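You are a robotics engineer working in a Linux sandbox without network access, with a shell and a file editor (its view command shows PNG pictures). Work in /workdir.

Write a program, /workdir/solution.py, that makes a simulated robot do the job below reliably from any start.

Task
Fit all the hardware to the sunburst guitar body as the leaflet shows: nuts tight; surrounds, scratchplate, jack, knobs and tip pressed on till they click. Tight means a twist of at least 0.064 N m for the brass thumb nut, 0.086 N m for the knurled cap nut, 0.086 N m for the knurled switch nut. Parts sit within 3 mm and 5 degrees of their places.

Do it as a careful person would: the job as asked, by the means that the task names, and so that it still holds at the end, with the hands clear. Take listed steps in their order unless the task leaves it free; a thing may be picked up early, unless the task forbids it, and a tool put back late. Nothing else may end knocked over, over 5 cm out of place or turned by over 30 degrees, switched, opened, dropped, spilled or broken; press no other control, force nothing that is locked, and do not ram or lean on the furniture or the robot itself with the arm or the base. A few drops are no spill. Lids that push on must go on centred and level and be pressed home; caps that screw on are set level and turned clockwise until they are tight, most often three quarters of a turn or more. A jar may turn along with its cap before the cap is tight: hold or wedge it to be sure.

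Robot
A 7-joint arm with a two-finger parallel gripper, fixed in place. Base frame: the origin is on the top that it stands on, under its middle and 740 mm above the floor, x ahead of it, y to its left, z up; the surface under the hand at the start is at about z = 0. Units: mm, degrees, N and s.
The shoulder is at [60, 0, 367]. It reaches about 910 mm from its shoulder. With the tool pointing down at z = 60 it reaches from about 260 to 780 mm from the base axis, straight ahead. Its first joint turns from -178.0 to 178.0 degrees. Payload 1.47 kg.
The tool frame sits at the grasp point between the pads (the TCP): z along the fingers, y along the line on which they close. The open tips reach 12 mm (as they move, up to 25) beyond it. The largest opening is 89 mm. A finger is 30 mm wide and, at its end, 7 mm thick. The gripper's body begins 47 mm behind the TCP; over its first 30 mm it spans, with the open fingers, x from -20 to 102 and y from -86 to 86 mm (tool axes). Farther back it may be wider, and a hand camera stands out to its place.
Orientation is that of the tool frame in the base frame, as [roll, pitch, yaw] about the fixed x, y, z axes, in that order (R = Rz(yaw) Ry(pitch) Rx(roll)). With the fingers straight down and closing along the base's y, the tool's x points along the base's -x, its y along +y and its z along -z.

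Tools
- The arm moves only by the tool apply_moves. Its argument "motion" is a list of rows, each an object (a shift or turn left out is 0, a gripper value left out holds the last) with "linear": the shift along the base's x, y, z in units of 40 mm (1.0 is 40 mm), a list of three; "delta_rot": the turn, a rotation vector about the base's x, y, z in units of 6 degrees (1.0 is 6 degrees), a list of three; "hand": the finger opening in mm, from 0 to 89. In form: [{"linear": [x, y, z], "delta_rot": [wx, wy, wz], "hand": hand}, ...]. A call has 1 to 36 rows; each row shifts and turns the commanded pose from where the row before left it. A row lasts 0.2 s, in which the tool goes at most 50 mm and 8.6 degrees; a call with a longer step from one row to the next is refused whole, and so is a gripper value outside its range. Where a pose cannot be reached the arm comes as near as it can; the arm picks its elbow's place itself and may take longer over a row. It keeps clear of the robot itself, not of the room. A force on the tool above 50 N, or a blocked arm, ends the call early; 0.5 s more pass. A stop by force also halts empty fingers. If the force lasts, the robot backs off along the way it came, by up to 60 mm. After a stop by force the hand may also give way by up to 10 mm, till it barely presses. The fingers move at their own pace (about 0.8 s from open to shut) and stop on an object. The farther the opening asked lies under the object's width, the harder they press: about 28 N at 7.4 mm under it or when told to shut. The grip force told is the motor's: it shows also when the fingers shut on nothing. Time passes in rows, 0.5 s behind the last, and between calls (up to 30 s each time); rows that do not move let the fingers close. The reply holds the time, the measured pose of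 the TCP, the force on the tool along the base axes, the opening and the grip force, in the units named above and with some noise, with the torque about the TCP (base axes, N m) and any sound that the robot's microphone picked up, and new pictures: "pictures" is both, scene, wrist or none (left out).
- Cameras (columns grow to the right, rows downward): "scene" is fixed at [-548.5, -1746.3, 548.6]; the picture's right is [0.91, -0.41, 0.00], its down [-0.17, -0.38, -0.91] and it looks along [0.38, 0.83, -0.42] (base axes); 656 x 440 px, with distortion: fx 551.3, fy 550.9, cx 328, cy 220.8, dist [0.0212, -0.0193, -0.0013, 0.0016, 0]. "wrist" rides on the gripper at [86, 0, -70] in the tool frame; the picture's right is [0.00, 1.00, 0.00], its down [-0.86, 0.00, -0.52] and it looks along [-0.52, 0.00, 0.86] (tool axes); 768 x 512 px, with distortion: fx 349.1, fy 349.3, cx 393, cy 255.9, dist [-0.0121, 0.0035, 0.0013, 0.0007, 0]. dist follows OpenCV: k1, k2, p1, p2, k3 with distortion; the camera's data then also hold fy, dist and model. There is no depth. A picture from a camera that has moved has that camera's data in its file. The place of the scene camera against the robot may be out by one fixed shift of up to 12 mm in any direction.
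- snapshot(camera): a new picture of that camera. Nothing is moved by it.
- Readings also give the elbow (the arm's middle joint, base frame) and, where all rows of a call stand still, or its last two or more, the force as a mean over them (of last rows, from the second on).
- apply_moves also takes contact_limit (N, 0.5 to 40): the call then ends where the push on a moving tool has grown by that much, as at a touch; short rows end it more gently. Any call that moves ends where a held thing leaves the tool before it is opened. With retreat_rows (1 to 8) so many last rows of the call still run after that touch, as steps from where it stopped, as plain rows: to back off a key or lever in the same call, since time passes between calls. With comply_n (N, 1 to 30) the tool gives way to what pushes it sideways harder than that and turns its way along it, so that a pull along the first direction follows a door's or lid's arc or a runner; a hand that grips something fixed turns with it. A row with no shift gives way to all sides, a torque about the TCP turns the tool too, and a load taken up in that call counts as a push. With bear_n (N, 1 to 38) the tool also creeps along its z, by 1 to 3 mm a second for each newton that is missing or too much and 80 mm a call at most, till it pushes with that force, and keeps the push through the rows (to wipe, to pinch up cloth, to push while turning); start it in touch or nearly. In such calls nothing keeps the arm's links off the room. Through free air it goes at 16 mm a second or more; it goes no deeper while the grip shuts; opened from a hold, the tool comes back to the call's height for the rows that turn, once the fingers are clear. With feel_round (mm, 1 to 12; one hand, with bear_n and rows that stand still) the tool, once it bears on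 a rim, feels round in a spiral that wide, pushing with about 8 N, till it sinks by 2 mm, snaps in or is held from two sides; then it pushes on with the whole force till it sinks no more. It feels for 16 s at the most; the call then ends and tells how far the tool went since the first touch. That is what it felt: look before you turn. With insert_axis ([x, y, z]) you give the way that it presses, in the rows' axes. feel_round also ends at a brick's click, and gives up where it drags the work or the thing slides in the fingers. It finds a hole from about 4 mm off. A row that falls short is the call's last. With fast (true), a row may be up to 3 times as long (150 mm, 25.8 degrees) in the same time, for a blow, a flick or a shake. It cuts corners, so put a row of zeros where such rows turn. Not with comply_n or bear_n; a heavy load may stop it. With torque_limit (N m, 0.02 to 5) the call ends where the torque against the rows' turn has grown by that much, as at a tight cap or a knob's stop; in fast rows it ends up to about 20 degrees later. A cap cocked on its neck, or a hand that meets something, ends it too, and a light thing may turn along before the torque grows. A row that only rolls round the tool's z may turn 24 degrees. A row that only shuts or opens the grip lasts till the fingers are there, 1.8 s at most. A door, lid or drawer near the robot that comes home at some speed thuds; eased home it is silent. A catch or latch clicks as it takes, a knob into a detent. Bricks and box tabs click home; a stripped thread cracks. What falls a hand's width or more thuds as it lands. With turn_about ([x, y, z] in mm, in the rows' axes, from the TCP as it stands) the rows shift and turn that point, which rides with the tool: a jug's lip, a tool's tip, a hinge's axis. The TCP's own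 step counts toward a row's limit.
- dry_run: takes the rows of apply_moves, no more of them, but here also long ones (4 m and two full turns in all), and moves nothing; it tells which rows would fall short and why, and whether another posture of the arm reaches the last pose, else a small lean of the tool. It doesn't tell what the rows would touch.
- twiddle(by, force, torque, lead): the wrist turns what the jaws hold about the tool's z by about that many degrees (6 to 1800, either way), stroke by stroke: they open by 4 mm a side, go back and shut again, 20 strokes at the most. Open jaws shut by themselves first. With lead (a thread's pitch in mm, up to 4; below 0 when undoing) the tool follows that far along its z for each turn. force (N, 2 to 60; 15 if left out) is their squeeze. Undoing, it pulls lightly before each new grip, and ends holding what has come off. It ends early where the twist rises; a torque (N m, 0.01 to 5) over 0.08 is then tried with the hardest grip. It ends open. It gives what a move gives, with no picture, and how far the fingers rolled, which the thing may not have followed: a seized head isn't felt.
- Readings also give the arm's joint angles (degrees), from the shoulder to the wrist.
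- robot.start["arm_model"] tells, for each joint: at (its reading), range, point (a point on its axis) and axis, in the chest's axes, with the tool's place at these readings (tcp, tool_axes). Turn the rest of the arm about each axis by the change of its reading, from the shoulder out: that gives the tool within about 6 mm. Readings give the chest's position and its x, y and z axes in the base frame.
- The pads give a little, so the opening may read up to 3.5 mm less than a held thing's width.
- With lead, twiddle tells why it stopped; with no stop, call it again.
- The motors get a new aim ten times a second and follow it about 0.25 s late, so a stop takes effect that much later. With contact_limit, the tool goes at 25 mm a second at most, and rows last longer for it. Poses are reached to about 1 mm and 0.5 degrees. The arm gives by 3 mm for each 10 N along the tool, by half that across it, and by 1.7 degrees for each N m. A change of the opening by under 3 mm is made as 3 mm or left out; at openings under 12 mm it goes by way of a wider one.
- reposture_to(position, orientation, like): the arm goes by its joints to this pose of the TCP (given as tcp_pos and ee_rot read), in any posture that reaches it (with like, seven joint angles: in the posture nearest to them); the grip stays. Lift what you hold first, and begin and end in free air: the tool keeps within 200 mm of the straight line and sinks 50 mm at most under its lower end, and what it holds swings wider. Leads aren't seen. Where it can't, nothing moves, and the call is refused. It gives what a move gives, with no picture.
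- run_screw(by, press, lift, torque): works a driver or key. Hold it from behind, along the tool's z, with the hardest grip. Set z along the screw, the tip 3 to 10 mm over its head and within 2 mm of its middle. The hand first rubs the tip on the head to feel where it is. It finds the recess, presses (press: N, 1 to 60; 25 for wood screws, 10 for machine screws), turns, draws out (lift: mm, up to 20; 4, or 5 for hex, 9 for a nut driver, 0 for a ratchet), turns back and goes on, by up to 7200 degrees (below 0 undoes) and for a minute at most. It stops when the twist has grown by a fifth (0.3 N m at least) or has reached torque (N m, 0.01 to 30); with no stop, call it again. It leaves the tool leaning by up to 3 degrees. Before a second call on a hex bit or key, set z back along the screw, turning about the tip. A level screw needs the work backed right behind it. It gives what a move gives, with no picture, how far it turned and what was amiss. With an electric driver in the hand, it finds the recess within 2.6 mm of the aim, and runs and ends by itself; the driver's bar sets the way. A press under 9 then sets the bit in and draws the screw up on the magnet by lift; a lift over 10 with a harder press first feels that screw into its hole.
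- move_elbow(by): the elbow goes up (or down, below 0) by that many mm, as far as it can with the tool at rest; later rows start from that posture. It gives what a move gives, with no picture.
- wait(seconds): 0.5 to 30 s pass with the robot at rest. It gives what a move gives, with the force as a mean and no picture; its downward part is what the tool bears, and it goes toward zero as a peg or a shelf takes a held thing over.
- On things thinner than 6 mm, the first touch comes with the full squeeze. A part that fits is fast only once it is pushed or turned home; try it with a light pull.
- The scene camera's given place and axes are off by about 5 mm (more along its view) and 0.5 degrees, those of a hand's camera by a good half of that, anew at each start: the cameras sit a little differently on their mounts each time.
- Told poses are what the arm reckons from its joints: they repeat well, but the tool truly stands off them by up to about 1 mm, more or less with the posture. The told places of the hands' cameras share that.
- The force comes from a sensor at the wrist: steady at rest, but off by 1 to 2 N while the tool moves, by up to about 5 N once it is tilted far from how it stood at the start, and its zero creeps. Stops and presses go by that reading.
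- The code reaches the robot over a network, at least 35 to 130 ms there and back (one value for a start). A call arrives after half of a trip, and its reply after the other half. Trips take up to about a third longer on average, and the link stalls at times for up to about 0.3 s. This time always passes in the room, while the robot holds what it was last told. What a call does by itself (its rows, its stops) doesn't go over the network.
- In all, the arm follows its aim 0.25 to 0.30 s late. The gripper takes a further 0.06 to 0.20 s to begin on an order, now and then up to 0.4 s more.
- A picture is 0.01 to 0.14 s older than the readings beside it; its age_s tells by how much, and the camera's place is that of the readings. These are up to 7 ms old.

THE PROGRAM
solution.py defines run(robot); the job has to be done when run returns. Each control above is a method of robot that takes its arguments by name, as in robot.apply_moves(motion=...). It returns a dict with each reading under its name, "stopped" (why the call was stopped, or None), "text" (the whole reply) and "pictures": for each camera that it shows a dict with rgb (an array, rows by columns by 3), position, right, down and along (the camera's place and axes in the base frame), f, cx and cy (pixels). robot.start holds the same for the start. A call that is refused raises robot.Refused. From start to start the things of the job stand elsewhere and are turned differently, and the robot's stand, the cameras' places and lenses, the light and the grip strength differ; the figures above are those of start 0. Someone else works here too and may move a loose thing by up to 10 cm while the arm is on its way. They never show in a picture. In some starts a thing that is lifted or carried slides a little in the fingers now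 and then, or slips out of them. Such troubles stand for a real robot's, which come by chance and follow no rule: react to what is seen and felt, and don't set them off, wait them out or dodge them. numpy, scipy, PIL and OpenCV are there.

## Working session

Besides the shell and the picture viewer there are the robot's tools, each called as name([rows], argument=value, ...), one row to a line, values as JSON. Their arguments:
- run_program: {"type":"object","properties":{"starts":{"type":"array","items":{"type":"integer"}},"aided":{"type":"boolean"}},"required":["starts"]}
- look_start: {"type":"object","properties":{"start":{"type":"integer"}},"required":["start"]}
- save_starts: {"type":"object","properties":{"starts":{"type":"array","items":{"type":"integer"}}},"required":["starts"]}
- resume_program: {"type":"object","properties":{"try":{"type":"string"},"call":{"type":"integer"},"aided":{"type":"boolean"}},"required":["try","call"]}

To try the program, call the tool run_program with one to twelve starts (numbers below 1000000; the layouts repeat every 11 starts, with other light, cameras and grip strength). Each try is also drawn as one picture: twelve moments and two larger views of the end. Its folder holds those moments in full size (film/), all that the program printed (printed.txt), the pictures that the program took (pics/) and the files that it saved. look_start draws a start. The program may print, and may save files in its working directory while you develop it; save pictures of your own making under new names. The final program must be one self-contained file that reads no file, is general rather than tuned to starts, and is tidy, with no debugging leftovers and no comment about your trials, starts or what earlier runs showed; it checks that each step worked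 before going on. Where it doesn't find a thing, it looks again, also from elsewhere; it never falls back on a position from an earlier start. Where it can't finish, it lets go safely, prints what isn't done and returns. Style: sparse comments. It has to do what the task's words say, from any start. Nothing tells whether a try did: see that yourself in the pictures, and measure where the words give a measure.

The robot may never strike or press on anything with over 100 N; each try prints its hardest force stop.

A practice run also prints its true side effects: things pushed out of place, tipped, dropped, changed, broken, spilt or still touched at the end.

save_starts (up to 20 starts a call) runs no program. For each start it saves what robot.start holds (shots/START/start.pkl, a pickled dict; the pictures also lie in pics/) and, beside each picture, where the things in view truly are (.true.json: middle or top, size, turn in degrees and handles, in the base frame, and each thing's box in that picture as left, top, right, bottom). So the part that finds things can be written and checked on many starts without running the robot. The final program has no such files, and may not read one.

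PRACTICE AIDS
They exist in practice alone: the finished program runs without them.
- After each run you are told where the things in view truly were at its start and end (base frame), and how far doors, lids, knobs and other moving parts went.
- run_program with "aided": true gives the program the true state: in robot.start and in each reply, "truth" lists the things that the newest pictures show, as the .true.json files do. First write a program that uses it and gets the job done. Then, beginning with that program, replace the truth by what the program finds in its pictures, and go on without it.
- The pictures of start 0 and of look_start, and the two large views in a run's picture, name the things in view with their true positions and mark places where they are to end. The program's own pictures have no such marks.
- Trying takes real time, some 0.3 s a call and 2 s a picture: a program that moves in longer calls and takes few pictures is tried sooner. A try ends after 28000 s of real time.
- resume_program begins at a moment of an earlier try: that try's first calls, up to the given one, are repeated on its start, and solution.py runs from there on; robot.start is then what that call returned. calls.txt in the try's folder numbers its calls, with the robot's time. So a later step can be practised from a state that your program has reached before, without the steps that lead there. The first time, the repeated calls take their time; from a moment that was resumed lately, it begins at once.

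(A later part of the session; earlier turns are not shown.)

```bash
cd /workdir; cat src/d_search.py src/i_hand.py
```

```text
# ---------------------------------------------------------------- finding the loose parts

SURE = 9.  # the merit of a part that was seen from close by or laid down


class Part:
    def __init__(self, kind, pose, shape=None):
        self.kind, self.shape, self.pose = kind, shape or kind.shape, pose
        self.score = self.merit = 0.

    @property
    def centre(self):
        return self.pose(self.shape.centre)

    @property
    def skin(self):
        return self.pose(self.shape.skin)

    @property
    def foot(self):
        return self.pose(self.shape.points)[:, 2].min()


def nearest_views(views, point, count=4):
    seeing = [view for view in views if view.clearance(view.project(point)) > 8 * view.scale(point)]
    return sorted(seeing, key=lambda view: norm(view.pose.p - point))[:count]


def cues(points, views, white):
    """For each cue, the share of the points' looks that show it. White is the bench's own colour."""
    found = [np.zeros((0, 4))]
    for view, chosen in zip(views, points):
        pixels = view.project(chosen)
        pixels = pixels[view.clearance(pixels) > 2]
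        if len(pixels):
            colour = view.sample(pixels[None], view.rgb)[0] + 5.
            red, green, blue = np.log(colour / white).T
            found.append(np.c_[blue - green < -0.33, blue - green > 0.45, red - green > 0.19, colour[:, 1] < 0.45 * view.grey])
    found = np.vstack(found)
    return dict(zip(('warm', 'blue', 'red', 'dark'), found.sum(0) / max(len(found), 1)))


def off_colour(part, views, white, fallen=()):
    """How far the part's colours are from those of its kind. Metal that has fallen may mirror anything."""
    shape, kind, points = part.shape, part.kind.upright, []
    for view in views:
        way = unit(part.pose.local(view.pose.p) - shape.flesh)
        facing = shape.holds(shape.flesh - 2 * way) | shape.holds(shape.flesh - way)
        facing &= ~shape.holds(shape.flesh[:, None] + way[:, None] * shape.MARCH[:, None]).any(1)
        points.append(part.pose(shape.flesh[facing]))
    shares = cues(points, views, white)
    off = sum(max(low - shares[cue], shares[cue] - high, 0) for cue, (low, high) in kind.tints.items())
    on_its_rim = kind.two_faced and 45 < part.pose.tilt < 135
    return min(off, 0.08) if (kind.mirrors or on_its_rim) and kind in fallen else off


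def overlap(a, b):
    """The larger share of either thing that lies within the other."""
    if norm(a.centre - b.centre) > a.shape.radius + b.shape.radius or not len(b.shape.bulk):
        return 0.
    if b.shape is TRAY:
        a = Part(a.kind, a.pose.shifted(Z * 1.3), a.shape)
    return max(p.shape.covers(p.pose.local(q.pose(q.shape.bulk))).mean() for p, q in ((a, b), (b, a)))


class Relief:
    """The pictures' edges laid over each other on level planes, where a true edge lines up at its own height."""
    CELL, RISE, BORDER = 1.5, 2.5, 42

    def __init__(self, views, frame, x_range, y_range, tallest, supports=9):
        self.supports, layers = supports, supports + math.ceil(tallest / self.RISE)
        pad = vec(-1, 1) * self.BORDER * self.CELL
        self.frame, self.corner = frame, vec(x_range[0] + pad[0], y_range[0] + pad[0], 0)
        knots = plane(frame, x_range + pad + 1.5 * self.CELL, y_range + pad + 1.5 * self.CELL, 0, 4 * self.CELL)
        size = 4 * np.array(knots.shape[:2])
        self.open = np.ones(size - 2 * self.BORDER, np.uint8)
        self.answers = np.zeros((8, layers, *size), np.uint8)

        def spread(values):
            return cv2.resize(values.astype(np.float32), None, fx=4, fy=4)

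        patches = []
        for view in views:
            nearness = (200 / np.maximum(np.linalg.norm(knots - view.pose.p, axis=2), 170)) ** 4
            rows, columns = np.nonzero((nearness > 0.04) & (view.clearance(view.project(knots)) > 0))
            if len(rows) > 15:
                a, b, c, d = rows.min(), rows.max() + 1, columns.min(), columns.max() + 1
                patches.append((view, knots[a:b, c:d], spread(nearness[a:b, c:d]), np.s_[4 * a:4 * b, 4 * c:4 * d]))
        for k in range(layers):
            field, total = np.zeros(size, np.complex64), np.full(size, 1e-3, np.float32)
            for view, points, weight, window in patches:
                pixels = spread(view.project(points + Z * self.RISE * k))
                sheet = view.sample(pixels)
                dx, dy = (cv2.Sobel(sheet, -1, i, 1 - i, scale=1 / 8) for i in (1, 0))
                xx, yy, xy = (cv2.transform(a * b, np.ones((1, 3), np.float32)) for a, b in ((dx, dx), (dy, dy), (dx, dy)))
                clear = weight * (view.sample(pixels, view.margin) > 4)
                field[window] += (yy - xx - 2j * xy) * (clear / (xx + yy + 9 ** 2))
                total[window] += clear
            field /= total
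            for way in range(8):
                self.answers[way, k] = np.clip((field * np.complex64(np.exp(-2j * math.pi * way / 8))).real, 0, 1) * 255

    def cells(self, points):
        return np.round((points - self.corner) / [self.CELL, self.CELL, self.RISE]).astype(int)

    def erase(self, thing):
        """Takes out the edges that a known thing accounts for."""
        i, j, k = self.cells(self.frame.local(thing.pose(thing.shape.points))).T
        for answer in self.answers:
            for a, b, c in zip(np.maximum(k - 1, 0), j - 1, i - 1):
                answer[a:a + 3, b:b + 3, c:c + 3] = 0

    def bar(self, outline, outside=False):
        corners = self.cells(self.frame.local(outline))[:, :2] - self.BORDER
        self.open &= cv2.fillPoly(np.zeros_like(self.open), [corners.astype(np.int32)], 1) == outside

    def blots(self, cloud, count):
        """The round patches that are richest in edges, away from the known points."""
        clear, inner = np.ones(self.answers.shape[2:], np.uint8), np.s_[self.BORDER:-self.BORDER]
        i, j, _ = np.clip(self.cells(self.frame.local(cloud)), 0, (clear.shape[1] - 1, clear.shape[0] - 1, 0)).T
        clear[j, i] = 0
        busy = cv2.GaussianBlur(self.answers[:, :self.supports].max((0, 1)) ** 2. * cv2.erode(clear, np.ones((7, 7))), (0, 0), 5)
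        xx, yy, xy = (cv2.Sobel(busy, -1, *orders) for orders in ((2, 0), (0, 2), (1, 1)))
        bulge = (-xx - yy - np.hypot(xx - yy, 2 * xy))[inner, inner] * self.open
        rows, columns = np.nonzero((bulge == cv2.dilate(bulge, np.ones((11, 11)))) & (bulge > 0))
        return [self.frame(self.corner + vec(columns[n] + self.BORDER, rows[n] + self.BORDER, 0) * self.CELL)
                for n in np.argsort(-bulge[rows, columns])[:count]]

    def respond(self, shape, R):
        """How well the shape, so turned, matches at each place and support; also where its origin then lies."""
        eyes = [R.T @ turn(Z, side) @ vec(130, 0, 300) for side in (45, 135, 225, 315)]
        points, tangents = (np.vstack(arrays) @ R.T for arrays in zip(*[shape.edges(eye) for eye in eyes]))
        origin = -(R @ shape.centre * [1, 1, 0] + Z * (shape.points @ R.T)[:, 2].min())
        chosen = np.random.default_rng(0).permutation(np.nonzero(np.abs(tangents[:, 2]) < 0.6)[0])[:50 + int(shape.radius)]
        cells = np.round((points[chosen] + origin) / [self.CELL, self.CELL, self.RISE]).astype(int) + [self.BORDER, self.BORDER, 0]
        ways = np.round(np.arctan2(tangents[chosen, 1], tangents[chosen, 0]) * 8 / math.pi).astype(int) % 8
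        rows, columns = self.open.shape
        total = np.zeros((self.supports, rows, columns), np.uint16)
        for (i, j, k), way in zip(cells, ways):
            total += self.answers[way][k:k + self.supports, j:j + rows, i:i + columns]
        return total, len(ways) * 255, origin

    def propose(self, shape, turns, count):
        """The best places of the shape, in any of these turns."""
        found = []
        for R in turns:
            total, full, origin = self.respond(shape, R)
            best = total.max(0) * self.open
            rows, columns = np.nonzero((best == cv2.dilate(best, np.ones((5, 5)))) & (best > 0.15 * full))
            for n in np.argsort(-best[rows, columns].astype(int))[:count]:
                j, i = rows[n], columns[n]
                spot = self.frame(self.corner + vec(i + self.BORDER, j + self.BORDER, 0) * self.CELL + Z * self.RISE * total[:, j, i].argmax())
                found.append((best[j, i] / full, spot, Pose(spot + self.frame.R @ origin, self.frame.R @ R)))
        kept = []
        for guess in sorted(found, key=lambda guess: -guess[0]):
            if len(kept) < count and all(norm((guess[1] - other[1])[:2]) > 4 for other in kept):
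                kept.append(guess)
        return [guess[2] for guess in kept]


def turns(kind, tilt):
    if kind.period:
        return [turn(Z, yaw) for yaw in range(0, kind.period, 5)]
    return [turn(Z, side) @ turn(Y, tilt) for side in range(0, 360, 360 if tilt % 180 == 0 else 15 if 45 < tilt < 135 else 45)]


def refine(part, views, loose, spans=(5, 4, 3, 2, 2), others=()):
    """Fits the part to the pictures; unless it is loose it keeps its tilt."""
    if part.kind.period:
        spins = np.eye(3) if loose else [Z]
    else:
        spins = part.pose.R.T[:2] if loose else np.zeros((0, 3))
    free = np.vstack([np.eye(6)[:3], np.c_[np.zeros((len(spins), 3)), spins]])
    part.pose, part.score = fit(part.shape, part.pose, views, spans, free, others, (0.05,) * 3 + (0.02,) * 3)
    return part


def polish(part, views, fallen=False):
    """Fits a part afresh from many starts. It counts as level unless a tilt fits clearly better; a long one only after a fall."""
    kind, centre = part.kind, part.centre
    if kind.period:
        R, sight = turn(Z, part.pose.yaw), unit(np.mean([view.pose.p for view in views], 0) - centre)
        length = R[:, kind.long_axis]
        slopes = [(heading(length) + side, tilt) for side in range(0, 360, 90) for tilt in (12, 27)] + [(heading(part.pose.axis), part.pose.tilt)]
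        ways = [(R, step * sign, False) for step in (4 * R @ X, 5 * R @ Y, 9 * length, 4 * sight) for sign in (1, -1)]
        ways += [(R @ turn(Z, spin), 0, False) for spin in range(0, kind.period, 180)]
        ways += [(turn(turn(Z, side) @ Y, tilt) @ R, 0, True) for side, tilt in slopes if fallen]
    else:
        slopes = [(heading(part.pose.axis), part.pose.tilt)]
        for tilt in kind.slants(fallen):
            slopes += [(0, tilt)] if tilt % 180 == 0 else itertools.product(range(0, 360, 30 if 45 < tilt < 135 else 60), (tilt - 8, tilt + 7))
        ways = [(turn(Z, side) @ turn(Y, tilt), 0, 1 < tilt < 179) for side, tilt in slopes]
    guesses = []
    for loose, count in ((False, 3), (True, 6)):
        starts = [Part(kind, Pose(centre + step - R @ part.shape.centre, R)) for R, step, free in ways if free == loose]
        starts = sorted((refine(start, views, loose, (8, 6, 4)) for start in starts), key=lambda guess: -guess.score)
        guesses += [(refine(guess, views, loose, (4, 3, 2, 2)), loose) for guess in starts[:count]]
    best = max(guesses, key=lambda guess: guess[0].score * (guess[0].foot > -2.5 or 0.7)
               * (7 < guess[0].pose.tilt < 173 if guess[1] else 1.12))[0]
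    if not kind.period:
        best.pose.R = turn(Z, heading(best.pose.axis)) @ turn(Y, best.pose.tilt)
    return best


def recognise(part, views):
    """Fits a long part that has fallen in every way that it may lie."""
    kind, way, guesses = part.kind.upright, heading(part.pose.R[:, part.kind.long_axis]), []
    for form in [kind] + kind.toppled:
        R = part.pose.R if form is part.kind else turn(Z, way - 90 * form.long_axis)
        guesses.append(polish(Part(form, Pose(part.centre - R @ form.shape.centre, R)), views, True))
    return max(guesses, key=lambda guess: guess.score * (1.1 if guess.pose.tilt < 1 else 1))


def tell_faces(part, views):
    """A box-like part fits the pictures either way up; the marks on its top tell which is right."""
    kind, R = part.kind.upright, part.pose.R
    overturned = kind.toppled[-1]

    def marked(guess):
        if guess.kind is overturned:
            return 0.55 if kind.shape is BRIDGE else 0.2
        pose = guess.pose @ guess.shape.pose if guess.kind.righting else guess.pose
        return fit(kind.marks, pose, views, (3, 2, 2), np.eye(6)[:3], [(guess.shape, guess.pose)], (3,) * 6)[1]

    if part.kind not in (kind, overturned) and part.kind.righting != BY_THE_ENDS:
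        return part
    forms = ((kind, R), (overturned, R)) if part.kind in (kind, overturned) else ((part.kind, R), (part.kind, R @ turn(Z, 180)))
    return max((refine(Part(form, Pose(part.centre - R @ form.shape.centre, R)), views, part.pose.tilt > 1) for form, R in forms), key=marked)


def orient(battery, views, white):
    """Turns the battery's pose end for end if the end that should be orange is the bluer one."""
    ends = (battery.pose(level(inside(box(8, 16, x), 2), battery.shape.high[2])) for x in (14.5, -17.5))
    front, back = (cues([end] * len(views), views, white)['blue'] for end in ends)
    if front > back:
        battery.pose = battery.pose @ flat(2 * battery.shape.centre[0], 0, 0, 180)
        refine(battery, views, False, (3, 2, 2))


def appraise(part, views, white, fallen):
    """A part's merit grows with the share and the length of its edges that are found, in the right colours."""
    length = np.mean([view.outline(part.shape, part.pose)[3].sum() for view in views] or [0]) * part.shape.spacing
    doubt = 0.2 + off_colour(part, views, white, fallen) + vec(1, 0.35, 0.1, 0, 0)[len(views)] * (part.kind.upright in fallen)
    part.merit = (part.score - doubt) * length ** 0.3 - 0.15 * np.clip(-2 - part.foot, 0, 5)


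def scan(relief, views, white, wanted, fallen, known, floor, sunk):
    """Finds the wanted kinds, the plainest first. No part lies within another, nor above the floor without a bearer."""
    wanted, found = list(wanted), []

    def free(part, most):
        return all(overlap(part, other) < most for other in known + found) and not (floor and sunk(part))

    def borne(part):
        return part.foot < floor + 6 or any(other.shape.covers(other.pose.local(part.skin - Z * depth)).any()
                                            for other in known + found if other.shape in (TRAY, SCRATCHPLATE) for depth in (1.5, 4))

    for thing in known:
        relief.erase(thing)
    for least in (1.3, 0.7, 0.15):
        guesses = []
        for kind in [form for kind in dict.fromkeys(wanted) for form in [kind] + kind.toppled * (kind in fallen)]:
            tumbled = kind.upright in fallen
            for tilt in kind.slants(tumbled):
                likely = (Part(kind, pose) for pose in relief.propose(kind.shape, turns(kind, tilt), 50))
                likely = (part for part in likely if free(part, 0.35)
                          and off_colour(part, nearest_views(views, part.centre), white, fallen) < 0.25)
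                for part in itertools.islice(likely, 4 * wanted.count(kind.upright) + 4):
                    near = nearest_views(views, part.centre)
                    appraise(refine(part, near, tilt % 180 != 0 or (kind.period and tumbled)), near, white, fallen)
                    part.merit -= 0.08 * (tilt != 0) + 0.4 * (tilt > 45 and kind.mirrors and not tumbled)
                    guesses.append(part)
        for part in sorted(guesses, key=lambda part: -part.merit):
            if part.merit > least + 0.7 * (not borne(part)) and part.kind.upright in wanted and free(part, 0.2):
                wanted.remove(part.kind.upright)
                found.append(part)
                relief.erase(part)
    return found


# ---------------------------------------------------------------- taking, carrying and laying down

class Handler(Planner):
    nudges = 0

    def go(self, way):
        arm = self.arm
        if not self.travel(way.top, way.joints) or (np.abs(arm.joints - way.joints).max() > 15 and self.leeway(arm.joints, way.poses) < -12):
            self.dead_ends.append(way.joints)
            self.check_grip()
            raise Setback('the way is barred')
        self.check_grip()

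    def descend(self, way, goal, force=4., beyond=0.):
        """Follows the way to a goal near its own, or till it meets something; tells how far above the goal it ends."""
        arm = self.arm
        poses = [Pose(pose.p + goal.p - way.goal.p, goal.R) for pose in way.poses[1:-1]]
        if arm.pose.p[2] > goal.p[2] + 12:
            poses.append(goal.shifted(Z * 9))
        if not poses or arm.move(*poses, stride=5, contact_limit=force + 2):
            arm.touch(goal.shifted(-Z * beyond), force)
        return arm.pose.p[2] - goal.p[2]

    def leave(self, way):
        """Goes back along the way, from wherever on it the tool is. What doesn't come along is let go."""
        arm, here = self.arm, self.arm.pose
        offset = (here.p - way.goal.p) * [1, 1, 0] * (norm((here.p - way.goal.p)[:2]) < 12)
        poses = [Pose(pose.p + offset, here.R) for pose in way.poses[-2::-1] if pose.p[2] > here.p[2] - 1]
        if not poses or arm.move(*poses, stride=5, contact_limit=8):
            return self.check_grip()
        self.check_grip()
        held = self.held
        if held:
            self.lose()
            arm.hand(way.opening)
        arm.lift(way.top.p[2], 25)
        if held:
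            raise Setback(f'the {held.kind.name} is stuck')

    def take(self, part, grip, way):
        arm, width = self.arm, grip.kind.band.width
        arm.hand(grip.opening)
        self.go(way)
        view, others = arm.look(), [(other.shape, other.pose) for other in self.things(part)]
        if len(view.outline(part.shape, part.pose, others)[0]) > 25:
            pose, score = fit(part.shape, part.pose, [view], (7, 5, 3, 2), PLANAR, others, (1.,) * 6)
            if score > 0.5 * part.score and norm(pose.p - part.pose.p) < 4:
                part.pose = pose
            elif len(self.glimpses) < 2:
                self.glimpses.append(view)
                raise Setback(f'the {part.kind.name} is no longer there')
        goal, self.glimpses = grip.on(part), []
        self.fumbles.append((part.centre, goal))
        if self.descend(way, goal, beyond=1.5 * (part.kind.tips[0] < 0 and part.pose.tilt < 1)) > max(grip.bite - 2, 2):
            self.leave(way)
            raise Setback(f'the fingers met something above the {part.kind.name}')
        miss = goal.local(arm.pose.p) * [1, 0, 1]
        arm.hand(width - 8)
        if not width - 5 < arm.width < width + 3.5:
            arm.hand(grip.opening)
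            self.leave(way)
            raise Setback(f'the fingers missed the {part.kind.name}')
        self.fumbles.pop()
        self.loose.remove(part)
        self.held = Part(grip.kind, grip.tool.inv().shifted(-miss))
        self.leave(way)

    def lay(self, lean):
        """Lays the held part on a free place. One that is set on its edge there falls over as the fingers draw back."""
        arm, held = self.arm, self.held
        part = Part(held.kind.proper, arm.pose @ held.pose)
        way = self.way_to_spot(part, held, lean)
        if not way:
            raise GiveUp(f'there is no room for the {held.kind.name}')
        self.go(way)
        self.descend(way, way.goal, 3, beyond=3)
        self.check_grip()
        part.pose, part.merit, self.held = arm.pose @ held.pose, SURE, None
        self.loose.append(part)
        arm.hand(way.opening)
        if held.kind.righting == SIDEWAYS:
            arm.touch(arm.pose.shifted(unit(part.pose.R @ X * [1, 1, 0]) * 24 + Z * 3), 8)
        elif lean > LEANS[1]:
            arm.touch(arm.pose.shifted(-50 * arm.pose.axis), 8, 5)
        arm.lift(way.top.p[2])

    def nudge(self, part):
        """Pushes a part along toward the open with the shut fingertips."""
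        arm, skin, cloud, boxes = self.arm, part.skin, self.cloud(part.centre, 330, part), finger_boxes(0)
        standing, height = cKDTree(cloud[cloud[:, 2] > part.foot + 2, :2]), np.ptp(skin[:, 2])

        def room(ahead):
            return sum(np.minimum(standing.query(skin[::5, :2] + ahead[:2] * far)[0], 12).mean() for far in (8, 16, 24, 32))

        aheads = sorted((turn(Z, side) @ X for side in range(0, 360, 15)), key=room, reverse=True)
        for ahead, share, aside, roll in itertools.product(aheads[self.nudges % 3:], (0.25, 0.7), (0, 5, -5), range(-90, 90, 45)):
            point = vec(*part.centre[:2], part.foot + max(share * height, 2.5) + reach(0)) + np.cross(Z, ahead) * aside
            R = pointing(azimuth(point) + (heading(ahead) + roll - azimuth(point) + 90) % 180 - 90)
            behind = (Pose(point - ahead * back, R) for back in itertools.count(8, 2))
            start = next(pose for pose in behind if box_gap(pose.local(skin + Z * 2), boxes) > 2.5)
            way = (all(finger_room(start.shifted(ahead * far), boxes, cloud)[0] > 1 for far in range(0, 37, 6))
                   and self.hand_gap(start.shifted(ahead * 36), 0, cloud, -20) > 4 and self.way_down(start, 0, cloud))
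            if way:
                self.nudges, self.lost = self.nudges + 1, part.centre
                self.loose.remove(part)
                self.fallen.append(part.kind.upright)
                arm.hand(0)
                self.go(way)
                if self.descend(way, start, 2, beyond=4 * (height < 5)) < 3:
                    arm.touch(arm.pose.shifted(ahead * 36), 7)
                return arm.lift(way.top.p[2])

    def shift(self, *parts):
        """Lays the first of these parts that can be gripped on a free place, as upright as can be."""
        for makeshift, part in itertools.product((False, True), parts):
            if self.plan_shift(part, makeshift):
                part = part if part is self.seen else self.inspect(part)
                plan = part and self.plan_shift(part, makeshift)
                if not plan:
                    raise Setback('a part has moved')
                self.fallen += [part.kind.upright] * makeshift
                self.take(part, *plan)
                return self.lay(plan[0].lean)
        self.nudge(parts[0])
        raise Setback(f'the fingers have no room at the {parts[0].kind.name}')

    def fetch(self, seat):
        """Takes a part for the seat in a plain grip, and gives the way to the seat. What hinders is laid aside first."""
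        misfits, self.sought = 0, seat.kind
        for count in range(8):
            part = self.locate(seat.kind)
            riders, grip = self.riders(part), None
            for grip, way in itertools.islice(() if riders or part.kind.righting else self.picks(part, True), 12):
                onward = self.way_to_seat(seat, grip.tool)
                if onward:
                    self.take(part, grip, way)
                    return onward
            misfits += bool(grip)
            self.shifts = count + 2 * misfits
            if misfits == 3:
                raise OutOfReach(f'the place of the {seat.kind.name} is out of reach')
            self.shift(*riders or [part] + self.neighbours(part))
        raise Setback(f'the {seat.kind.name} does not lie right')

    def see_held(self, view):
        """Finds how the part sits in the fingers; tells whether that is still about as it was taken."""
        held, tool = self.held, self.arm.pose
        free = np.kron(np.eye(2), tool.R.T)[[0, 1, 2, 4, 5] if held.kind.period else [0, 1, 2]]
        slides = [(0 * Z, 1)] + [(Z * z, 1.3) for z in (3, 6, 9)] + [(X * x, 1.1) for x in (-6, 6) if held.kind.period]
        found = [(*fit(held.shape, tool @ held.pose.shifted(slide), [view], (6, 4, 3, 2, 2), free, stiffness=(2, 2, 12, 15, 15, 15)), doubt)
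                 for slide, doubt in slides]
        pose, score, _ = max(found, key=lambda fitted: fitted[1] / fitted[2])
        held.pose, held.score = tool.inv() @ pose, score
        return score > 0.15
```

```bash
cd /workdir; cat src/h_grips.py; sed -n 95,171p src/c_models.py; cat dev/hooks.py
```

```text
# ---------------------------------------------------------------- choosing grips

LEANS = (-34, 70)
STEADY_RADIUS = 280  # nearer to the shoulder the folded arm can't turn a nut smoothly


class Grip:
    """The tool's pose in a part's frame. A skew grip turns the part by that much as it closes.

    Where the part is to be laid down anew, lean tells how to hold the tool then.
    """

    def __init__(self, kind, tool, opening, bite, cost, lean=0, skew=0):
        self.kind, self.tool, self.opening, self.bite, self.cost, self.lean, self.skew = kind, tool, opening, bite, cost, lean, skew

    def on(self, part):
        tool = part.pose @ self.tool
        pivot = Pose(tool([0, 0, reach(self.opening)]))
        return pivot @ Pose(R=turn(Z, self.skew)) @ pivot.inv() @ tool


class Way:
    """Poses that lead from free air to a goal, the joint angles for the first, and the opening that there is room for."""

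    def __init__(self, poses, joints, opening):
        self.poses, self.joints, self.opening, self.top, self.goal = poses, joints, opening, poses[0], poses[-1]


def finger_room(tool, boxes, cloud):
    """The fingers' gap to anything, and their gap to what stands beside them."""
    points = tool.local(cloud)
    points = points[(np.abs(points - [0, 0, 5]) < [30, boxes[:, 1, 1].max() + 12, 40]).all(1)]
    return min(box_gap(points, boxes), tool(box_corners(boxes))[:, 2].min()), box_gap(points - 5 * tool.R[2], boxes)


def layings(part, side, pitch, lean):
    """Leans of the tool for laying down a part that is gripped at this turn of the tool, with their costs; upright is best."""
    aims, most = [(pitch, min(part.kind.topple / 2, 20), 0)], LEANS[1]
    if part.kind.righting == BY_THE_ENDS:
        aims = [(pitch + (90 if side else -90), 12, 0)]
    elif part.kind.righting in (END_OVER_END, BY_A_PEG):
        aims, most = [(pitch + 108, 4, 0)], 75
    elif part.pose.tilt > 135 and part.kind.two_faced:
        aims, most = [(wrap(pitch + way), 4, 0) for way in (72, -72)], 75
    elif part.pose.tilt > 115:
        aims += [(wrap(pitch + quarter), 12, 12) for quarter in (90, -90)]
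    options = [(np.clip(aim + off * slack, LEANS[0], most), aim, slack, cost) for aim, slack, cost in aims for off in (0, 0.6, -0.6)]
    return [(laid, cost + 5 * abs(aim - laid) / slack + abs(laid) / 30) for laid, aim, slack, cost in options
            if abs(aim - laid) <= slack] + [(lean, 25)]


def holds(part, side, pitch, lean, plain):
    """Places of the pads on the part at this turn of the tool, the firmest first: (cost, tool, bite, lean for laying)."""
    kind, band, found = part.kind, part.kind.band, []
    middle, tip, R = band.line.mean(0), reach(band.width), pointing(side, pitch)
    depths = middle[2] - np.arange(kind.tips[0], kind.tips[1] + 0.1, 0.75) if plain else np.arange(-5.25, 11, 1.25)
    corners = box_corners(finger_boxes(band.width))
    lays = [(0, 0)] if plain else layings(part, side, pitch, lean)
    offsets, drop = (0, -4, 4, -8, 8, -12, 12), 2 if kind.topple < 40 else 7
    if kind.two_faced and part.pose.tilt > 135:
        offsets, drop = offsets + (-13, -14), 11
    ups = vec(*[pointing(0, laid)[2] for laid, _ in lays])
    for offset, depth in itertools.product(kind.pinch[1:] if plain else offsets, depths):
        tool = Pose(middle + R @ (-offset, 0, depth - tip), R)
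        line = tool.local(band.line)
        bites = (tip - line[:, 2])[(np.abs(line[:, 0]) < 13.5) & (line[:, 2] < tip - 0.2)]
        length = len(bites) * norm(band.line[1] - band.line[0])
        if length > 1 and bites.max() > min(2.5, 0.55 * norm(band.line[-1] - band.line[0])):
            falls = np.zeros(1) if plain else (tool.local(part.shape.points) @ ups.T).min(0) - (corners @ ups.T).min(0)
            costs = [(cost + 0.6 * max(fall + 1, 0), laid) for (laid, cost), fall in zip(lays, falls) if fall < drop]
            if costs:
                cost, laid = min(costs)
                found.append((cost - 0.7 * min(length, 7) - min(bites.max(), 5) + 0.15 * abs(offset), tool, bites.max(), laid))
    return sorted(found, key=lambda hold: hold[0])


def grips(part, cloud, plain):
    """Yields grips with room for the fingers, the best first. Plain grips are those for fitting it."""
    band, queue, order = part.kind.band, [], itertools.count()
    cloud = cloud[np.linalg.norm(cloud - part.centre, axis=1) < part.shape.radius + 70]
    cloud = np.vstack([cloud, part.skin[part.shape.skin[:, 2] < band.base]])
    slides = {band.slide * share * side for share in (0, 0.5, 1) + (1.4, 1.8) * (not plain) for side in (1, -1)}
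    skews = (0, 12, -12, 24, -24, 36, -36) if band.slide > 5 and not (plain or part.kind.righting) else (0,)
    pitches = part.kind.pinch[:1] if plain else range(-180, 180, 5 if 50 < part.pose.tilt < 130 else 10)
    for side, pitch in itertools.product(band.sides, pitches):
        R = part.pose.R @ pointing(side, pitch)
        yaw, lean = facing(R)
        if LEANS[0] - 1 < lean < LEANS[1] + 1 and abs(R[2, 1]) < (0.6 if part.kind.period else 0.26):
            options = holds(part, side, pitch, lean, plain)
            for slide, skew in itertools.product(slides, skews) if options else ():
                base = abs(wrap(yaw - azimuth(part.centre))) / 70 + abs(lean) / 30 + 12 * abs(R[2, 1]) + 0.08 * abs(slide) + 0.4 * abs(skew)
                heapq.heappush(queue, (base + options[0][0], next(order), base, options, turn(Z, side) @ X * slide, skew))
    while queue:
        _, _, base, options, *place = heapq.heappop(queue)
        if isinstance(options, Grip):
            yield options
            continue
        (shift, skew), best = place, None
        span = band.width / math.cos(math.radians(skew)) + 30 * math.tan(math.radians(abs(skew)))
        for cost, tool, bite, laid in options:
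            if best and base + cost > best.cost:
                break
            for margin, extra in ((4.5, 0), (2.5, 3)):
                grip = Grip(part.kind, tool.shifted(shift), span + 2 * margin, bite, base + cost + extra, laid, skew)
                if grip.opening < 89:
                    gap, beside = finger_room(grip.on(part), finger_boxes(grip.opening, band.width), cloud)
                    grip.cost += 1.5 * max(4 - beside, 0)
                    if gap > 0.55 and beside > 1.2 and (not best or grip.cost < best.cost):
                        best = grip
        if best:
            heapq.heappush(queue, (best.cost, next(order), 0, best))


def pinches(part, cloud):
    """Yields makeshift grips from straight above, across any piece of the part that leaves room for the fingers."""
    skin, options = part.skin, []
    top = skin[:, 2].max()
    cloud = cloud[np.linalg.norm(cloud - part.centre, axis=1) < part.shape.radius + 70]
    for yaw, bite in itertools.product(range(0, 360, 10), (2.3, 4, 6, 8.5)):
        R = pointing(yaw)
        along, across, _ = (skin @ R).T
        for middle in np.arange(along.min() - 10, along.max() + 10, 2.5):
            between = np.abs(along - middle) < 15
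            x, y = vec(along, across)[:, between & (skin[:, 2] > top - bite)]
            if len(y) > 5 and max(np.ptp(across[between]) - 1.5, 8) < np.ptp(y) < 81:
                width, askew = np.ptp(y), abs(x[y < y.min() + 1].mean() - x[y > y.max() - 1].mean())
                tool = Pose(R @ (middle, y.min() + width / 2, 0) + Z * (top - bite + reach(width)), R)
                cost = askew + 0.1 * abs(middle - along.mean()) - bite + abs(wrap(yaw - azimuth(part.centre))) / 70
                options += [(cost, tool, width, bite)] * bool(askew < 0.3 * width)
    for cost, tool, width, bite in sorted(options, key=lambda option: option[0]):
        gap, beside = finger_room(tool, finger_boxes(width + 5, width), cloud)
        if gap > 0.55 and beside > 1.2:
            yield Grip(part.kind.pinched(width), part.pose.inv() @ tool, width + 5, bite, cost)


class Planner(Scout):
    shifts, sought = 0, None

    def way_down(self, tool, opening, cloud, margin=4., detours=False):
        """The way to the tool's pose: straight down or, with detours, in from one side; None if there is none."""
        boxes, bulk = hand_boxes(opening), self.bulk()
        high = cloud[cloud[:, 2] > tool.p[2] + 8]

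        def free(pose):
            return (min(box_gap(pose.local(cloud), boxes), pose(box_corners(boxes))[:, 2].min()) > margin
                    and self.hand_gap(pose, opening, high, -20) > margin)

        if not free(tool) or self.stance(tool) is None:
            return None
        asides = [turn(Z, azimuth(tool.p) + side) @ X * far for far in (25, 55) for side in (0, 45, -45, 90, -90, 135, -135, 180)]
        for aside in [0 * X] + asides * detours:
            rises = (rise for rise in range(55, 200, 15) if self.hand_gap(tool.shifted(aside + Z * rise), opening, bulk) > 24)
            poses = [tool.shifted(aside + Z * next(rises, 90)), tool]
            if aside.any():
                poses[1:1] = tool.shifted(aside + Z * 28), tool.shifted(Z * 28)
            if self.easel_gap(poses[0], opening) > 22 and all(
                    free(a.shifted((b.p - a.p) * share)) for a, b in zip(poses, poses[1:]) for share in (0, 0.25, 0.5, 0.75)):
                joints = self.stance(*poses)
                if joints is not None:
                    return Way(poses, joints, opening)
        return None

    def way_to_seat(self, seat, tool, body=None):
        """The way that brings a part to its seat, in the best of its turns. The tool's pose is given in the part's frame."""
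        body, kind = body or self.body, seat.kind
        place, opening = body @ seat.place, kind.band.width + (4 if kind.name == 'battery' else 9)
        if seat.thread and norm((place.p - SHOULDER)[:2]) < STEADY_RADIUS:
            return None
        cloud, options = self.cloud(place.p, 330, body=body), []
        boxes = finger_boxes(opening, kind.band.width)
        for spin in range(0, 360, kind.period or 15):
            goal = Pose(place.p + Z * seat.drop, place.R @ turn(Z, spin)) @ tool
            sweep = [Pose(goal.p, turn(Z, a) @ goal.R) for a in np.unique(np.linspace(-1.1, 1.1, 5) * seat.sweep)]
            beside = min(finger_room(pose, boxes, cloud)[1] for pose in sweep)
            if beside > 1.2:
                options.append((abs(wrap(facing(goal.R)[0] - azimuth(place.p))) / 50 + max(5 - beside, 0), goal, sweep))
        with self.holding(Part(kind, tool.inv())):
            for _, goal, sweep in sorted(options, key=lambda option: option[0]):
                way = self.way_down(goal, opening, cloud)
                if way and all(self.hand_gap(pose, opening, self.fixed, -20) > 5 and self.stance(pose) is not None for pose in sweep):
                    return way
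        return None

    def way_to_press(self, point, opening, body=None):
        """The way that sets the fingertips on that point of the guitar; open fingers stand across the guitar."""
        body = body or self.body
        cloud = self.cloud(point, 330, body=body)
        yaws = body.yaw + np.arange(0, 360, 180 if opening else 30)
        for yaw in sorted(yaws, key=lambda yaw: abs(wrap(yaw - azimuth(point)))):
            way = self.way_down(Pose(point + Z * reach(opening), pointing(yaw)), opening, cloud)
            if way:
                return way
        return None

    def picks(self, part, plain, makeshift=False):
        """Yields grips on the part, the best first, each with the way to it. One that has failed isn't tried again."""
        cloud = self.cloud(part.centre, 330, part)
        options = pinches(part, cloud) if makeshift else grips(part, cloud, plain or part.kind.righting == SIDEWAYS)
        for grip in options if part.pose.tilt < 1 or not plain else ():
            tool = grip.on(part)
            if all(norm(tool.p - failed.p) > 8 or norm(tool.R - failed.R) > 0.6 for _, failed in self.fumbles):
                way = self.way_down(tool, grip.opening, cloud, detours=True)
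                if way:
                    yield grip, way

    def clear_spots(self, part):
        """Yields free places on the bench that the arm reaches with ease: near ones first, unless shifting hasn't helped so far."""
        spots, given = plane(self.frame, (-390, 560), (-350, 240), 0, 20).reshape(-1, 3), [spot for spot, _ in self.fumbles]
        radius = np.linalg.norm((spots - SHOULDER)[:, :2], axis=1)
        areas = [LEADS] + [LANE] * (part.kind.upright is not self.sought)
        cloud = np.vstack([self.cloud(SHOULDER, 900, part)] + [self.frame(level(inside(area, 8), 0)) for area in areas])
        room = cKDTree(cloud[:, :2]).query(spots[:, :2])[0] - part.shape.radius * (1.7 if part.kind.righting == END_OVER_END else 1)
        cost = (np.abs(np.linalg.norm(spots - part.centre, axis=1) - 100 * max(self.shifts - 1, 0)) + 12 * np.maximum(55 - room, 0)
                + 3 * np.maximum(220 - cKDTree(self.easel[:, :2]).query(spots[:, :2])[0], 0) + 4 * np.maximum(radius - 580, 0)
                + 4 * np.maximum(-310 - self.frame.local(spots)[:, 1], 0))
        for n in np.argsort(cost):
            if (room[n] > max(45 - part.shape.radius, 6) and 270 < radius[n] < 690 and abs(azimuth(spots[n])) < 112
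                    and all(norm(spots[n] - other) > 38 for other in given)):
                given.append(spots[n])
                yield spots[n]

    def way_to_spot(self, part, held, lean):
        """The way for laying the part down on a free place. Held is the same part as it sits in the tool's frame."""
        width, sideways = held.kind.band.width, held.kind.righting == SIDEWAYS
        opening = width + 6 if sideways else min(width + 18, 89)
        with self.holding(held):
            for spot in itertools.islice(self.clear_spots(part), 24):
                cloud = self.cloud(spot, 330, part)
                for roll in (90, -90, 45, -45, 0, 135, -135):
                    R = pointing(azimuth(spot) + roll, lean)
                    tool = Pose(R=turn(R @ held.pose.R @ Y, 53 * sideways) @ R)
                    laid = Part(held.kind, tool @ held.pose)
                    lowest = min(laid.foot, tool(box_corners(finger_boxes(width)))[:, 2].min())
                    tool = tool.shifted(spot - laid.centre * [1, 1, 0] - Z * lowest)
                    way = finger_room(tool, finger_boxes(opening), cloud)[1] > 3 and self.way_down(tool, opening, cloud, 6 * (not sideways))
                    if way:
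                        return way
        return None

    def riders(self, part):
        """The loose parts that lie on this one."""
        return [other for other in self.loose if other is not part and other.centre[2] > part.centre[2]
                and sum(part.shape.holds(part.pose.local(other.skin - Z * depth)).sum() for depth in (2, 4, 6, 9, 12)) > 8]

    def neighbours(self, part):
        tree = cKDTree(part.skin[:, :2])
        gaps = [(tree.query(other.skin[:, :2])[0].min(), other) for other in self.loose if other is not part]
        return [other for gap, other in sorted(gaps, key=lambda pair: pair[0]) if gap < 25]

    def plan_shift(self, part, makeshift=False):
        """A grip, and the way to it, with which the part can be laid down elsewhere."""
        failed = []
        for grip, way in itertools.islice(self.picks(part, False, makeshift), 60):
            if len(failed) < 8 and sum(abs(lean - grip.lean) < 12 for lean in failed) < 3:
                if self.way_to_spot(part, Part(grip.kind, grip.tool.inv()), grip.lean):
                    return grip, way
                failed.append(grip.lean)
        return None
        """After a fall a round part may lean on something at any tilt."""
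        return self.tilts if self.period or not fallen else (0, 25, 60, 90) + (125, 155, 180) * (not self.two_faced)

    def rolled(self, roll):
        """The kind as it lies after so much of a roll about its length, which a turn about y undoes."""
        shape = Rolled(LYING_BRIDGE if self.shape is BRIDGE else self.shape, turn(Y, -roll) @ turn(Z, self.band.sides[0] + 90))
        (_, length, height), tips = shape.high - shape.low, self.tips
        if length < 80:
            band, righting = Band(length, 1, height - 1, 90), BY_THE_ENDS
        elif self.shape is SCRATCHPLATE:
            band, righting, tips = Band(6.3, 4, 12, at=shape.pose([*PLATE_PEGS[2], 0])[:2], base=3), BY_A_PEG, (-1, 0)
            band.sides = [180 * (band.line[0, 0] < 0)]
        elif roll > 120:
            band, righting = Band(self.band.width, 1, height - 1, 0, slide=6), END_OVER_END
        else:
            tips = max(9.4, height - 6) + vec(0, 0.8)
            top = shape.points[shape.points[:, 2] > tips[0], 0]
            band, righting = Band(np.ptp(top), tips[0], height, 0, (top.max() - np.ptp(top) / 2, 0), length / 5), SIDEWAYS
        kind = Kind(self.name, shape, 0, band, tips, self.tints, 360)
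        kind.upright, kind.righting = self, righting
        return kind

    def pinched(self, width):
        """The kind as it is held in a makeshift grip of that width."""
        kind = copy.copy(self)
        kind.band, kind.righting = Band(width, 0, 1), None
        return kind


BY_THE_ENDS, END_OVER_END, SIDEWAYS, BY_A_PEG = 1, 2, 3, 4
PALE = dict(warm=(0, 0.2), dark=(0, 0.3), blue=(0, 0.2))
BLACK = dict(warm=(0, 0.15), dark=(0.35, 1))
GOLD = dict(warm=(0.35, 1), red=(0, 0.3))
KINDS = {kind.name: kind for kind in (
    Kind('thumb nut', THUMB_NUT, 2, Band(19.5, 0.3, 5.5), (0, 3), GOLD, tilts=(0, 22)),
    Kind('tailpiece', TAILPIECE, 1, Band(18, 1, 12, 0, slide=24), (2, 8), PALE, 180, rolls=(90,)),
    Kind('bridge', BRIDGE, 1, Band(13, 1, 10, 0, slide=24), (1.5, 6), dict(dark=(0, 0.4), blue=(0, 0.2)), 180, rolls=(90, 139, 180)),
    Kind('cap nut', CAP_NUT, 2, Band(17.8, 0.5, 9.5), (2, 6), PALE, tilts=(0, 22, 90, 180)),
    Kind('black pickup', BLACK_PICKUP, 1, Band(38, 2, 25, 0, slide=12), (17.5, 20), BLACK, 180, rolls=(90, 180)),
    Kind('nickel pickup', NICKEL_PICKUP, 1, Band(38, 2, 24, 0, slide=12), (17.5, 20), PALE, 180, rolls=(90, 180)),
    Kind('surround', SURROUND, 2, Band(46, 0.5, 7.5, 0, slide=20), (1.5, 4), PALE, 180, rolls=(180,)),
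    Kind('jack', JACK_CUP, 1, Band(25.4, 13.6, 16.6), (10.5, 12.5), PALE, tilts=(0, 22, 60)),
    Kind('battery', BATTERY_BLOCK, 1, Band(26, 1, 16, 90, slide=8), (11, 13), dict(blue=(0.2, 1)), 360, rolls=(90,)),
    Kind('scratchplate', SCRATCHPLATE, 1, Band(40.4, 10, 12.5, 90, (-35, 4.8), 3), (7, 9), PALE, 360, rolls=(180,)),
    Kind('washer', WASHER, 1, Band(31.6, 0.2, 2.8), (-1.1, 1.2), BLACK, tilts=(0, 22), pinch=(12, -12.5)),
    Kind('switch nut', SWITCH_NUT, 1, Band(19.3, 0.3, 7.4), (1.5, 4.5), PALE, tilts=(0, 22)),
    Kind('gold knob', KNOB, 2, Band(24.6, 0.5, 14), (4, 9), GOLD, tilts=(0, 22, 90, 180)),
    Kind('black knob', KNOB, 2, Band(24.6, 0.5, 14), (4, 9), BLACK, tilts=(0, 22, 90, 180)),
    Kind('tip', TIP, 1, Band(11.6, 0.5, 14), (5, 9), dict(warm=(0.4, 1), red=(0.4, 1)), tilts=(0, 90, 180)))}


class Seat:
    """A part's place on the guitar. It meets its seat at the height entry, and is carried down to the height drop.

    It is then screwed on by a thread (pitch, torque), or pressed home at one of some spots with the fingers so far open.
    """

    def __init__(self, name, xy, z, entry, drop=0., thread=None, spots=(), opening=0, clicks=True):
        self.kind, self.place, self.entry, self.drop = KINDS[name], flat(*xy, z), entry, drop
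        self.thread, self.opening, self.clicks = thread, opening, clicks and bool(spots)
        self.spots = [self.place([*spot, self.kind.shape.high[2]]) for spot in spots]
        self.sweep = 75 if thread else 30 if spots and not self.kind.period else 0


MIDDLE = [(0, 0)]
SEATS = ([Seat('thumb nut', xy, 3, 21, 4, thread=(0.7, 0.1)) for xy in POSTS]
         + [Seat('tailpiece', (-90, 0), 3, 21), Seat('bridge', (-44, 0), 9, 15)]
         + [Seat('cap nut', xy, 16, 8, 6, thread=(1, 0.125)) for xy in STUDS]
         + [Seat('black pickup', PICKUPS[0], -16, 16), Seat('nickel pickup', PICKUPS[1], -16, 16)]
         + [Seat('surround', xy, 0, 10, spots=MIDDLE, opening=75) for xy in PICKUPS]
         + [Seat('jack', JACK, -13.3, 13.3, 4, spots=MIDDLE),
            Seat('battery', BATTERY, -16, 16, 6.5, spots=((0, 0), (8, 0), (-8, 0)), clicks=False),
            Seat('scratchplate', PLATE_CENTRE, -6.5, 6.5, 1, spots=((13, 5), (-22, 9), (38, 5))),
            Seat('washer', SWITCH, 0, 11, 3), Seat('switch nut', SWITCH, 2.4, 8.6, 5, thread=(1, 0.125))]
         + [Seat('gold knob', xy, 3.3, 12, spots=MIDDLE) for xy in VOLUMES]
         + [Seat('black knob', xy, 3.3, 12, spots=MIDDLE) for xy in TONES]
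         + [Seat('tip', SWITCH, 14, 10, spots=MIDDLE)])

# ---- development hooks
import pickle, time, traceback, sys, os, functools
np.set_printoptions(suppress=True, precision=1, linewidth=190)
LOG = []; TAG = ['']; JOB = [None]; CALLS = [0]
_out = open('out.txt', 'w'); _raw = open('raw.txt', 'w')
def say(*a):
    print(*a, file=_out, flush=True); print('##', *a, file=_raw, flush=True)
_look = Arm.look
def look(self):
    v = _look(self); j = JOB[0]
    pic = dict(self.reply['pictures']['wrist'])
    LOG.append(dict(tag=TAG[0], pic=pic, width=self.width, q=self.joints, p=self.pose.p, R=self.pose.R, truth=self.reply.get('truth'), mount=self.mount.copy(), time=self.reply['time'],
                    body=j and j.body and (j.body.p, j.body.R), held=j and j.held and (j.held.kind.name, j.held.pose.p, j.held.pose.R), n=j and len(j.fitted)))
    v.index = len(LOG) - 1
    pic['rgb'] = cv2.imencode('.png', pic['rgb'])[1]
    pickle.dump(LOG[-1], _log); _log.flush(); LOG[-1]['pic'] = None
    return v
Arm.look = look
_log = open('log.pks', 'wb')
def save(): pass
class Spy:
    def __init__(s, r): s.r, s.start, s.Refused = r, r.start, r.Refused
    def __getattr__(s, n):
        f = getattr(s.r, n)
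        def g(**k):
            CALLS[0] += n != 'dry_run'
            try: r = f(**k)
            except s.Refused as e: print(CALLS[0], n, 'REFUSED', e, file=_raw); raise
            m = k.get('motion', []); o = {a: b for a, b in k.items() if a not in ('motion', 'like', 'orientation', 'position')}
            d = sum((np.array(x.get('linear', [0, 0, 0])) * 40 for x in m), np.zeros(3))
            t = ' ; '.join(l for l in r['text'].split('\n') if not re.match(r'(time|tcp_pos|ee_rot|wrist_force|moment|width|grasp_force|joint angles|elbow|chest|mean force|truth|picture|New pic|joints allow)', l))
            t = t.replace('the force on the tool changed by as much as was asked', 'CONTACT'); t = re.sub('; the commanded pose [^;]*|stops so far[^;]*;?', '', t)
            if 'tcp_pos' in r:
                b = JOB[0] and JOB[0].body; p = b.local(r['tcp_pos']) if b else vec(*r['tcp_pos'])
                print(CALLS[0], f"t{r['time']:.0f}", n[:5], len(m), d if d.any() else '', m[0].get('hand', '') if m else '', o or '', '->', p, vec(*r['ee_rot']), 'F', vec(*r['wrist_force']), 'Mz', r['moment'][2], 'w', r['width'], t[:300], np.round(r['joint angles']).astype(int), file=_raw, flush=True)
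            else: print(CALLS[0], n, t[:200], file=_raw, flush=True)
            return r
        return g
def state(j):
    P = lambda p: p and (p.p, p.R)
    return dict(mount=j.arm.mount, frame=P(j.frame), body=P(j.body), tray=j.tray and P(j.tray.pose), white=j.white, n=len(j.fitted), extra={k: v for k, v in vars(j).items() if isinstance(v, (int, float))},
                loose=[(p.kind.name, P(p.pose), p.merit, p.score) for p in j.loose], time=j.arm.reply['time'])
def restore(j, s):
    j.arm.mount = s['mount']; j.settle(Pose(*s['frame']).shifted(Z * TOP)); j.body = Pose(*s['body']); j.white = s['white']; vars(j).update(s['extra'])
    j.tray = Part(None, Pose(*s['tray']), TRAY); j.fitted = SEATS[:s['n']]
    for n, p, m, sc in s['loose']:
        j.loose.append(Part(KINDS[n], Pose(*p))); j.loose[-1].merit, j.loose[-1].score = m, sc
CK = []
def checkpoint(j):
    CK.append(state(j)); pickle.dump(CK, open('ck.pkl', 'wb')); say(f'CK n={len(j.fitted)} t={CK[-1]["time"]} call={CALLS[0]} real={time.time() - T0:.0f} cpu={time.process_time():.0f}')
def resume(j, robot):
    import glob
    for f in sorted(glob.glob('/workdir/runs/*/ck.pkl'))[::-1]:
        for s in pickle.load(open(f, 'rb')):
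            if abs(s['time'] - robot.start['time']) < 0.06: restore(j, s); say('resumed', f, s['n']); return True
    raise RuntimeError('no checkpoint at %s' % robot.start['time'])
TN={'brass thumb nut':'thumb nut','knurled cap nut':'cap nut','knurled switch nut':'switch nut','black switch washer':'washer','gold volume knob':'gold knob','black tone knob':'black knob','amber switch tip':'tip','round jack cup':'jack','guitar bridge':'bridge','guitar tailpiece':'tailpiece','nickel humbucker':'nickel pickup','black humbucker':'black pickup','cream pickup surround':'surround','blue block battery':'battery','cream scratchplate':'scratchplate'}
def tr(j, kind, c):
    T = [t for t in (LOG[-1]['truth'] or []) if TN.get(t['name']) == kind.name] if LOG else []
    if not T: return ''
    t = min(T, key=lambda t: norm(vec(*t['centre']) - c))
    return f"[true-est {(vec(*t['centre']) - c) @ j.body.R} t{t.get('tilt')}]"
def spy(cls, name, after):
    f = getattr(cls, name)
    @functools.wraps(f)
    def g(j, *a, **k):
        old = TAG[0]; TAG[0] = name
        try: r = f(j, *a, **k)
        except (Setback, GiveUp) as e:
            if not hasattr(e, 'said'): e.said = 1; say(f'  !! {name} t{j.arm.reply["time"]:.0f} v{len(LOG)-1}:', e)
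            raise
        finally: TAG[0] = old
        m = after(j, r, *a, **k)
        if m: say(f'  {name}', m)
        return r
    setattr(cls, name, g)
spy(Scout, 'inspect', lambda j, r, p, *a: f'v{len(LOG)-1} {p.kind.name} ' + (f'{"" if r.kind is r.kind.upright else "ROLL%d" % r.kind.upright.toppled.index(r.kind)} {j.frame.local(r.centre)} t{r.pose.tilt:.0f} s{r.score:.2f} {tr(j, r.kind, r.centre)}' if r else 'GONE'))
spy(Scout, 'take_stock', lambda j, r, *a: f'{len(j.loose)} missing {[k.name for k in j.missing()]}')
spy(Scout, 'look_about', lambda j, r, p, h: f'v{len(LOG)-1} {j.frame.local(p)} missing {[k.name for k in j.missing()]}')
spy(Scout, 'spot_guitar', lambda j, r: f'{j.frame.local(j.body.p)} {wrap(j.body.yaw - j.frame.yaw):.1f}')
spy(Handler, 'take', lambda j, r, p, g, w: f'{p.kind.name} lean {facing(w.goal.R)[1]:.0f}>{g.lean:.0f} roll {wrap(facing(w.goal.R)[0]-azimuth(w.goal.p)):.0f} bite {g.bite:.1f} w{j.arm.width} miss {j.held.pose.p - g.tool.inv().p}')
spy(Handler, 'lay', lambda j, r, l: f'{j.frame.local(j.loose[-1].centre)} t{j.loose[-1].pose.tilt:.0f}')
spy(Fitter, 'aim', lambda j, r, s, sp: f'v{len(LOG)-1} held {j.held.pose.p} t{(j.arm.pose @ j.held.pose).tilt:.1f} s{j.held.score:.2f} {tr(j, s.kind, j.arm.pose(j.held.centre))} body {j.frame.local(j.body.p)[:2]} {wrap(j.body.yaw - j.frame.yaw):.2f} s{j.sighted:.2f}')
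spy(Fitter, 'insert', lambda j, r, s, w: f'off {(j.arm.pose.p - r.p) @ j.body.R} F{j.arm.force} clicks {j.arm.clicks}')
spy(Fitter, 'screw', lambda j, r, s, h: f'{r} off {(j.arm.pose.p - h.p) @ j.body.R}')
spy(Fitter, 'press', lambda j, r, s, *a: f'clicks {j.arm.clicks} stages {STAGES}')
STAGES = []
_touch = Arm.touch
def touch(a, g, f=4., st=2.):
    r = _touch(a, g, f, st)
    if TAG[0] != 'press': STAGES.clear()
    else: STAGES.append((round(float(f)), round(float(a.pose.p[2] - TOP - reach(a.width)), 1), a.clicks))
    return r
Arm.touch = touch
spy(Fitter, 'regrip', lambda j, r, s, w, h, z: f'{z:.1f}')
spy(Fitter, 'gap', lambda j, r, s, *a: f'v{len(LOG)-1} {r and round(r, 1)} {tr(j, s.kind, (j.body @ s.place)(s.kind.shape.centre))}')
spy(Job, 'drag', lambda j, r, d: f'{d:.0f} {r} dragged {j.dragged:.1f}')
spy(Job, 'make_room', lambda *a: '')
spy(Fitter, 'mount', lambda *a: '')
spy(Fitter, 'start_thread', lambda j, r: f'{r}')
spy(Handler, 'leave', lambda *a: '')
def guarded(f):
    def run(robot):
        t = time.time()
        if 'arm_model' not in robot.start:
            robot.start['arm_model'] = pickle.load(open('/workdir/shots/0/start.pkl', 'rb'))['arm_model']
        try: f(Spy(robot))
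        except Exception: say(traceback.format_exc()); print('CRASH', traceback.format_exc()[-200:])
        say('real time', round(time.time() - t)); save()
    return run

_fit_next = Job.fit_next
def fit_next(j):
    say('==', j.bare_seats() and j.bare_seats()[0].kind.name); r = _fit_next(j); checkpoint(j); return r
Job.fit_next = fit_next
_look2 = Arm.look
MAXT = [6000]; T0 = time.time()
def look2(a):
    if a.reply['time'] > MAXT[0]: raise RuntimeError('dev time limit')
    return _look2(a)
Arm.look = look2
_init = Job.__init__
def init(j, arm): _init(j, arm); JOB[0] = j
Job.__init__ = init
_work = Job.work
def work(j):
    if j.arm.robot.start['time'] > 5:
        resume(j, j.arm.robot); j.find_guitar = lambda: 0; j.take_stock = lambda *a: vars(j).pop('take_stock')
    _work(j)
Job.work = work
_stock = Scout.take_stock
def stock(j, *a):
    _stock(j, *a)
    if not CK and not j.fitted: checkpoint(j)
Scout.take_stock = stock
_print = print

spy(Bench, 'untwist', lambda j, r: f'{j.arm.joints}')
START = int(re.search(r'start(\d+)', os.getcwd()).group(1))
spy(Fitter, 'rediscover', lambda j, r, s: r and f'{r[0]:.1f}')
spy(Fitter, 'reject', lambda j, r, *a: 'stays')
spy(Handler, 'nudge', lambda j, r, p: f'{p.kind.name} {j.nudges} at {j.frame.local(p.centre)}')
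spy(Scout, 'add_missing', lambda j, r: ' '.join(f'{p.kind.name}{j.frame.local(p.centre).round()}m{p.merit:.1f}' for p in j.loose if p.kind.upright in j.fallen and p.merit != SURE))
spy(Job, 'check_bridge', lambda *a: '')
```

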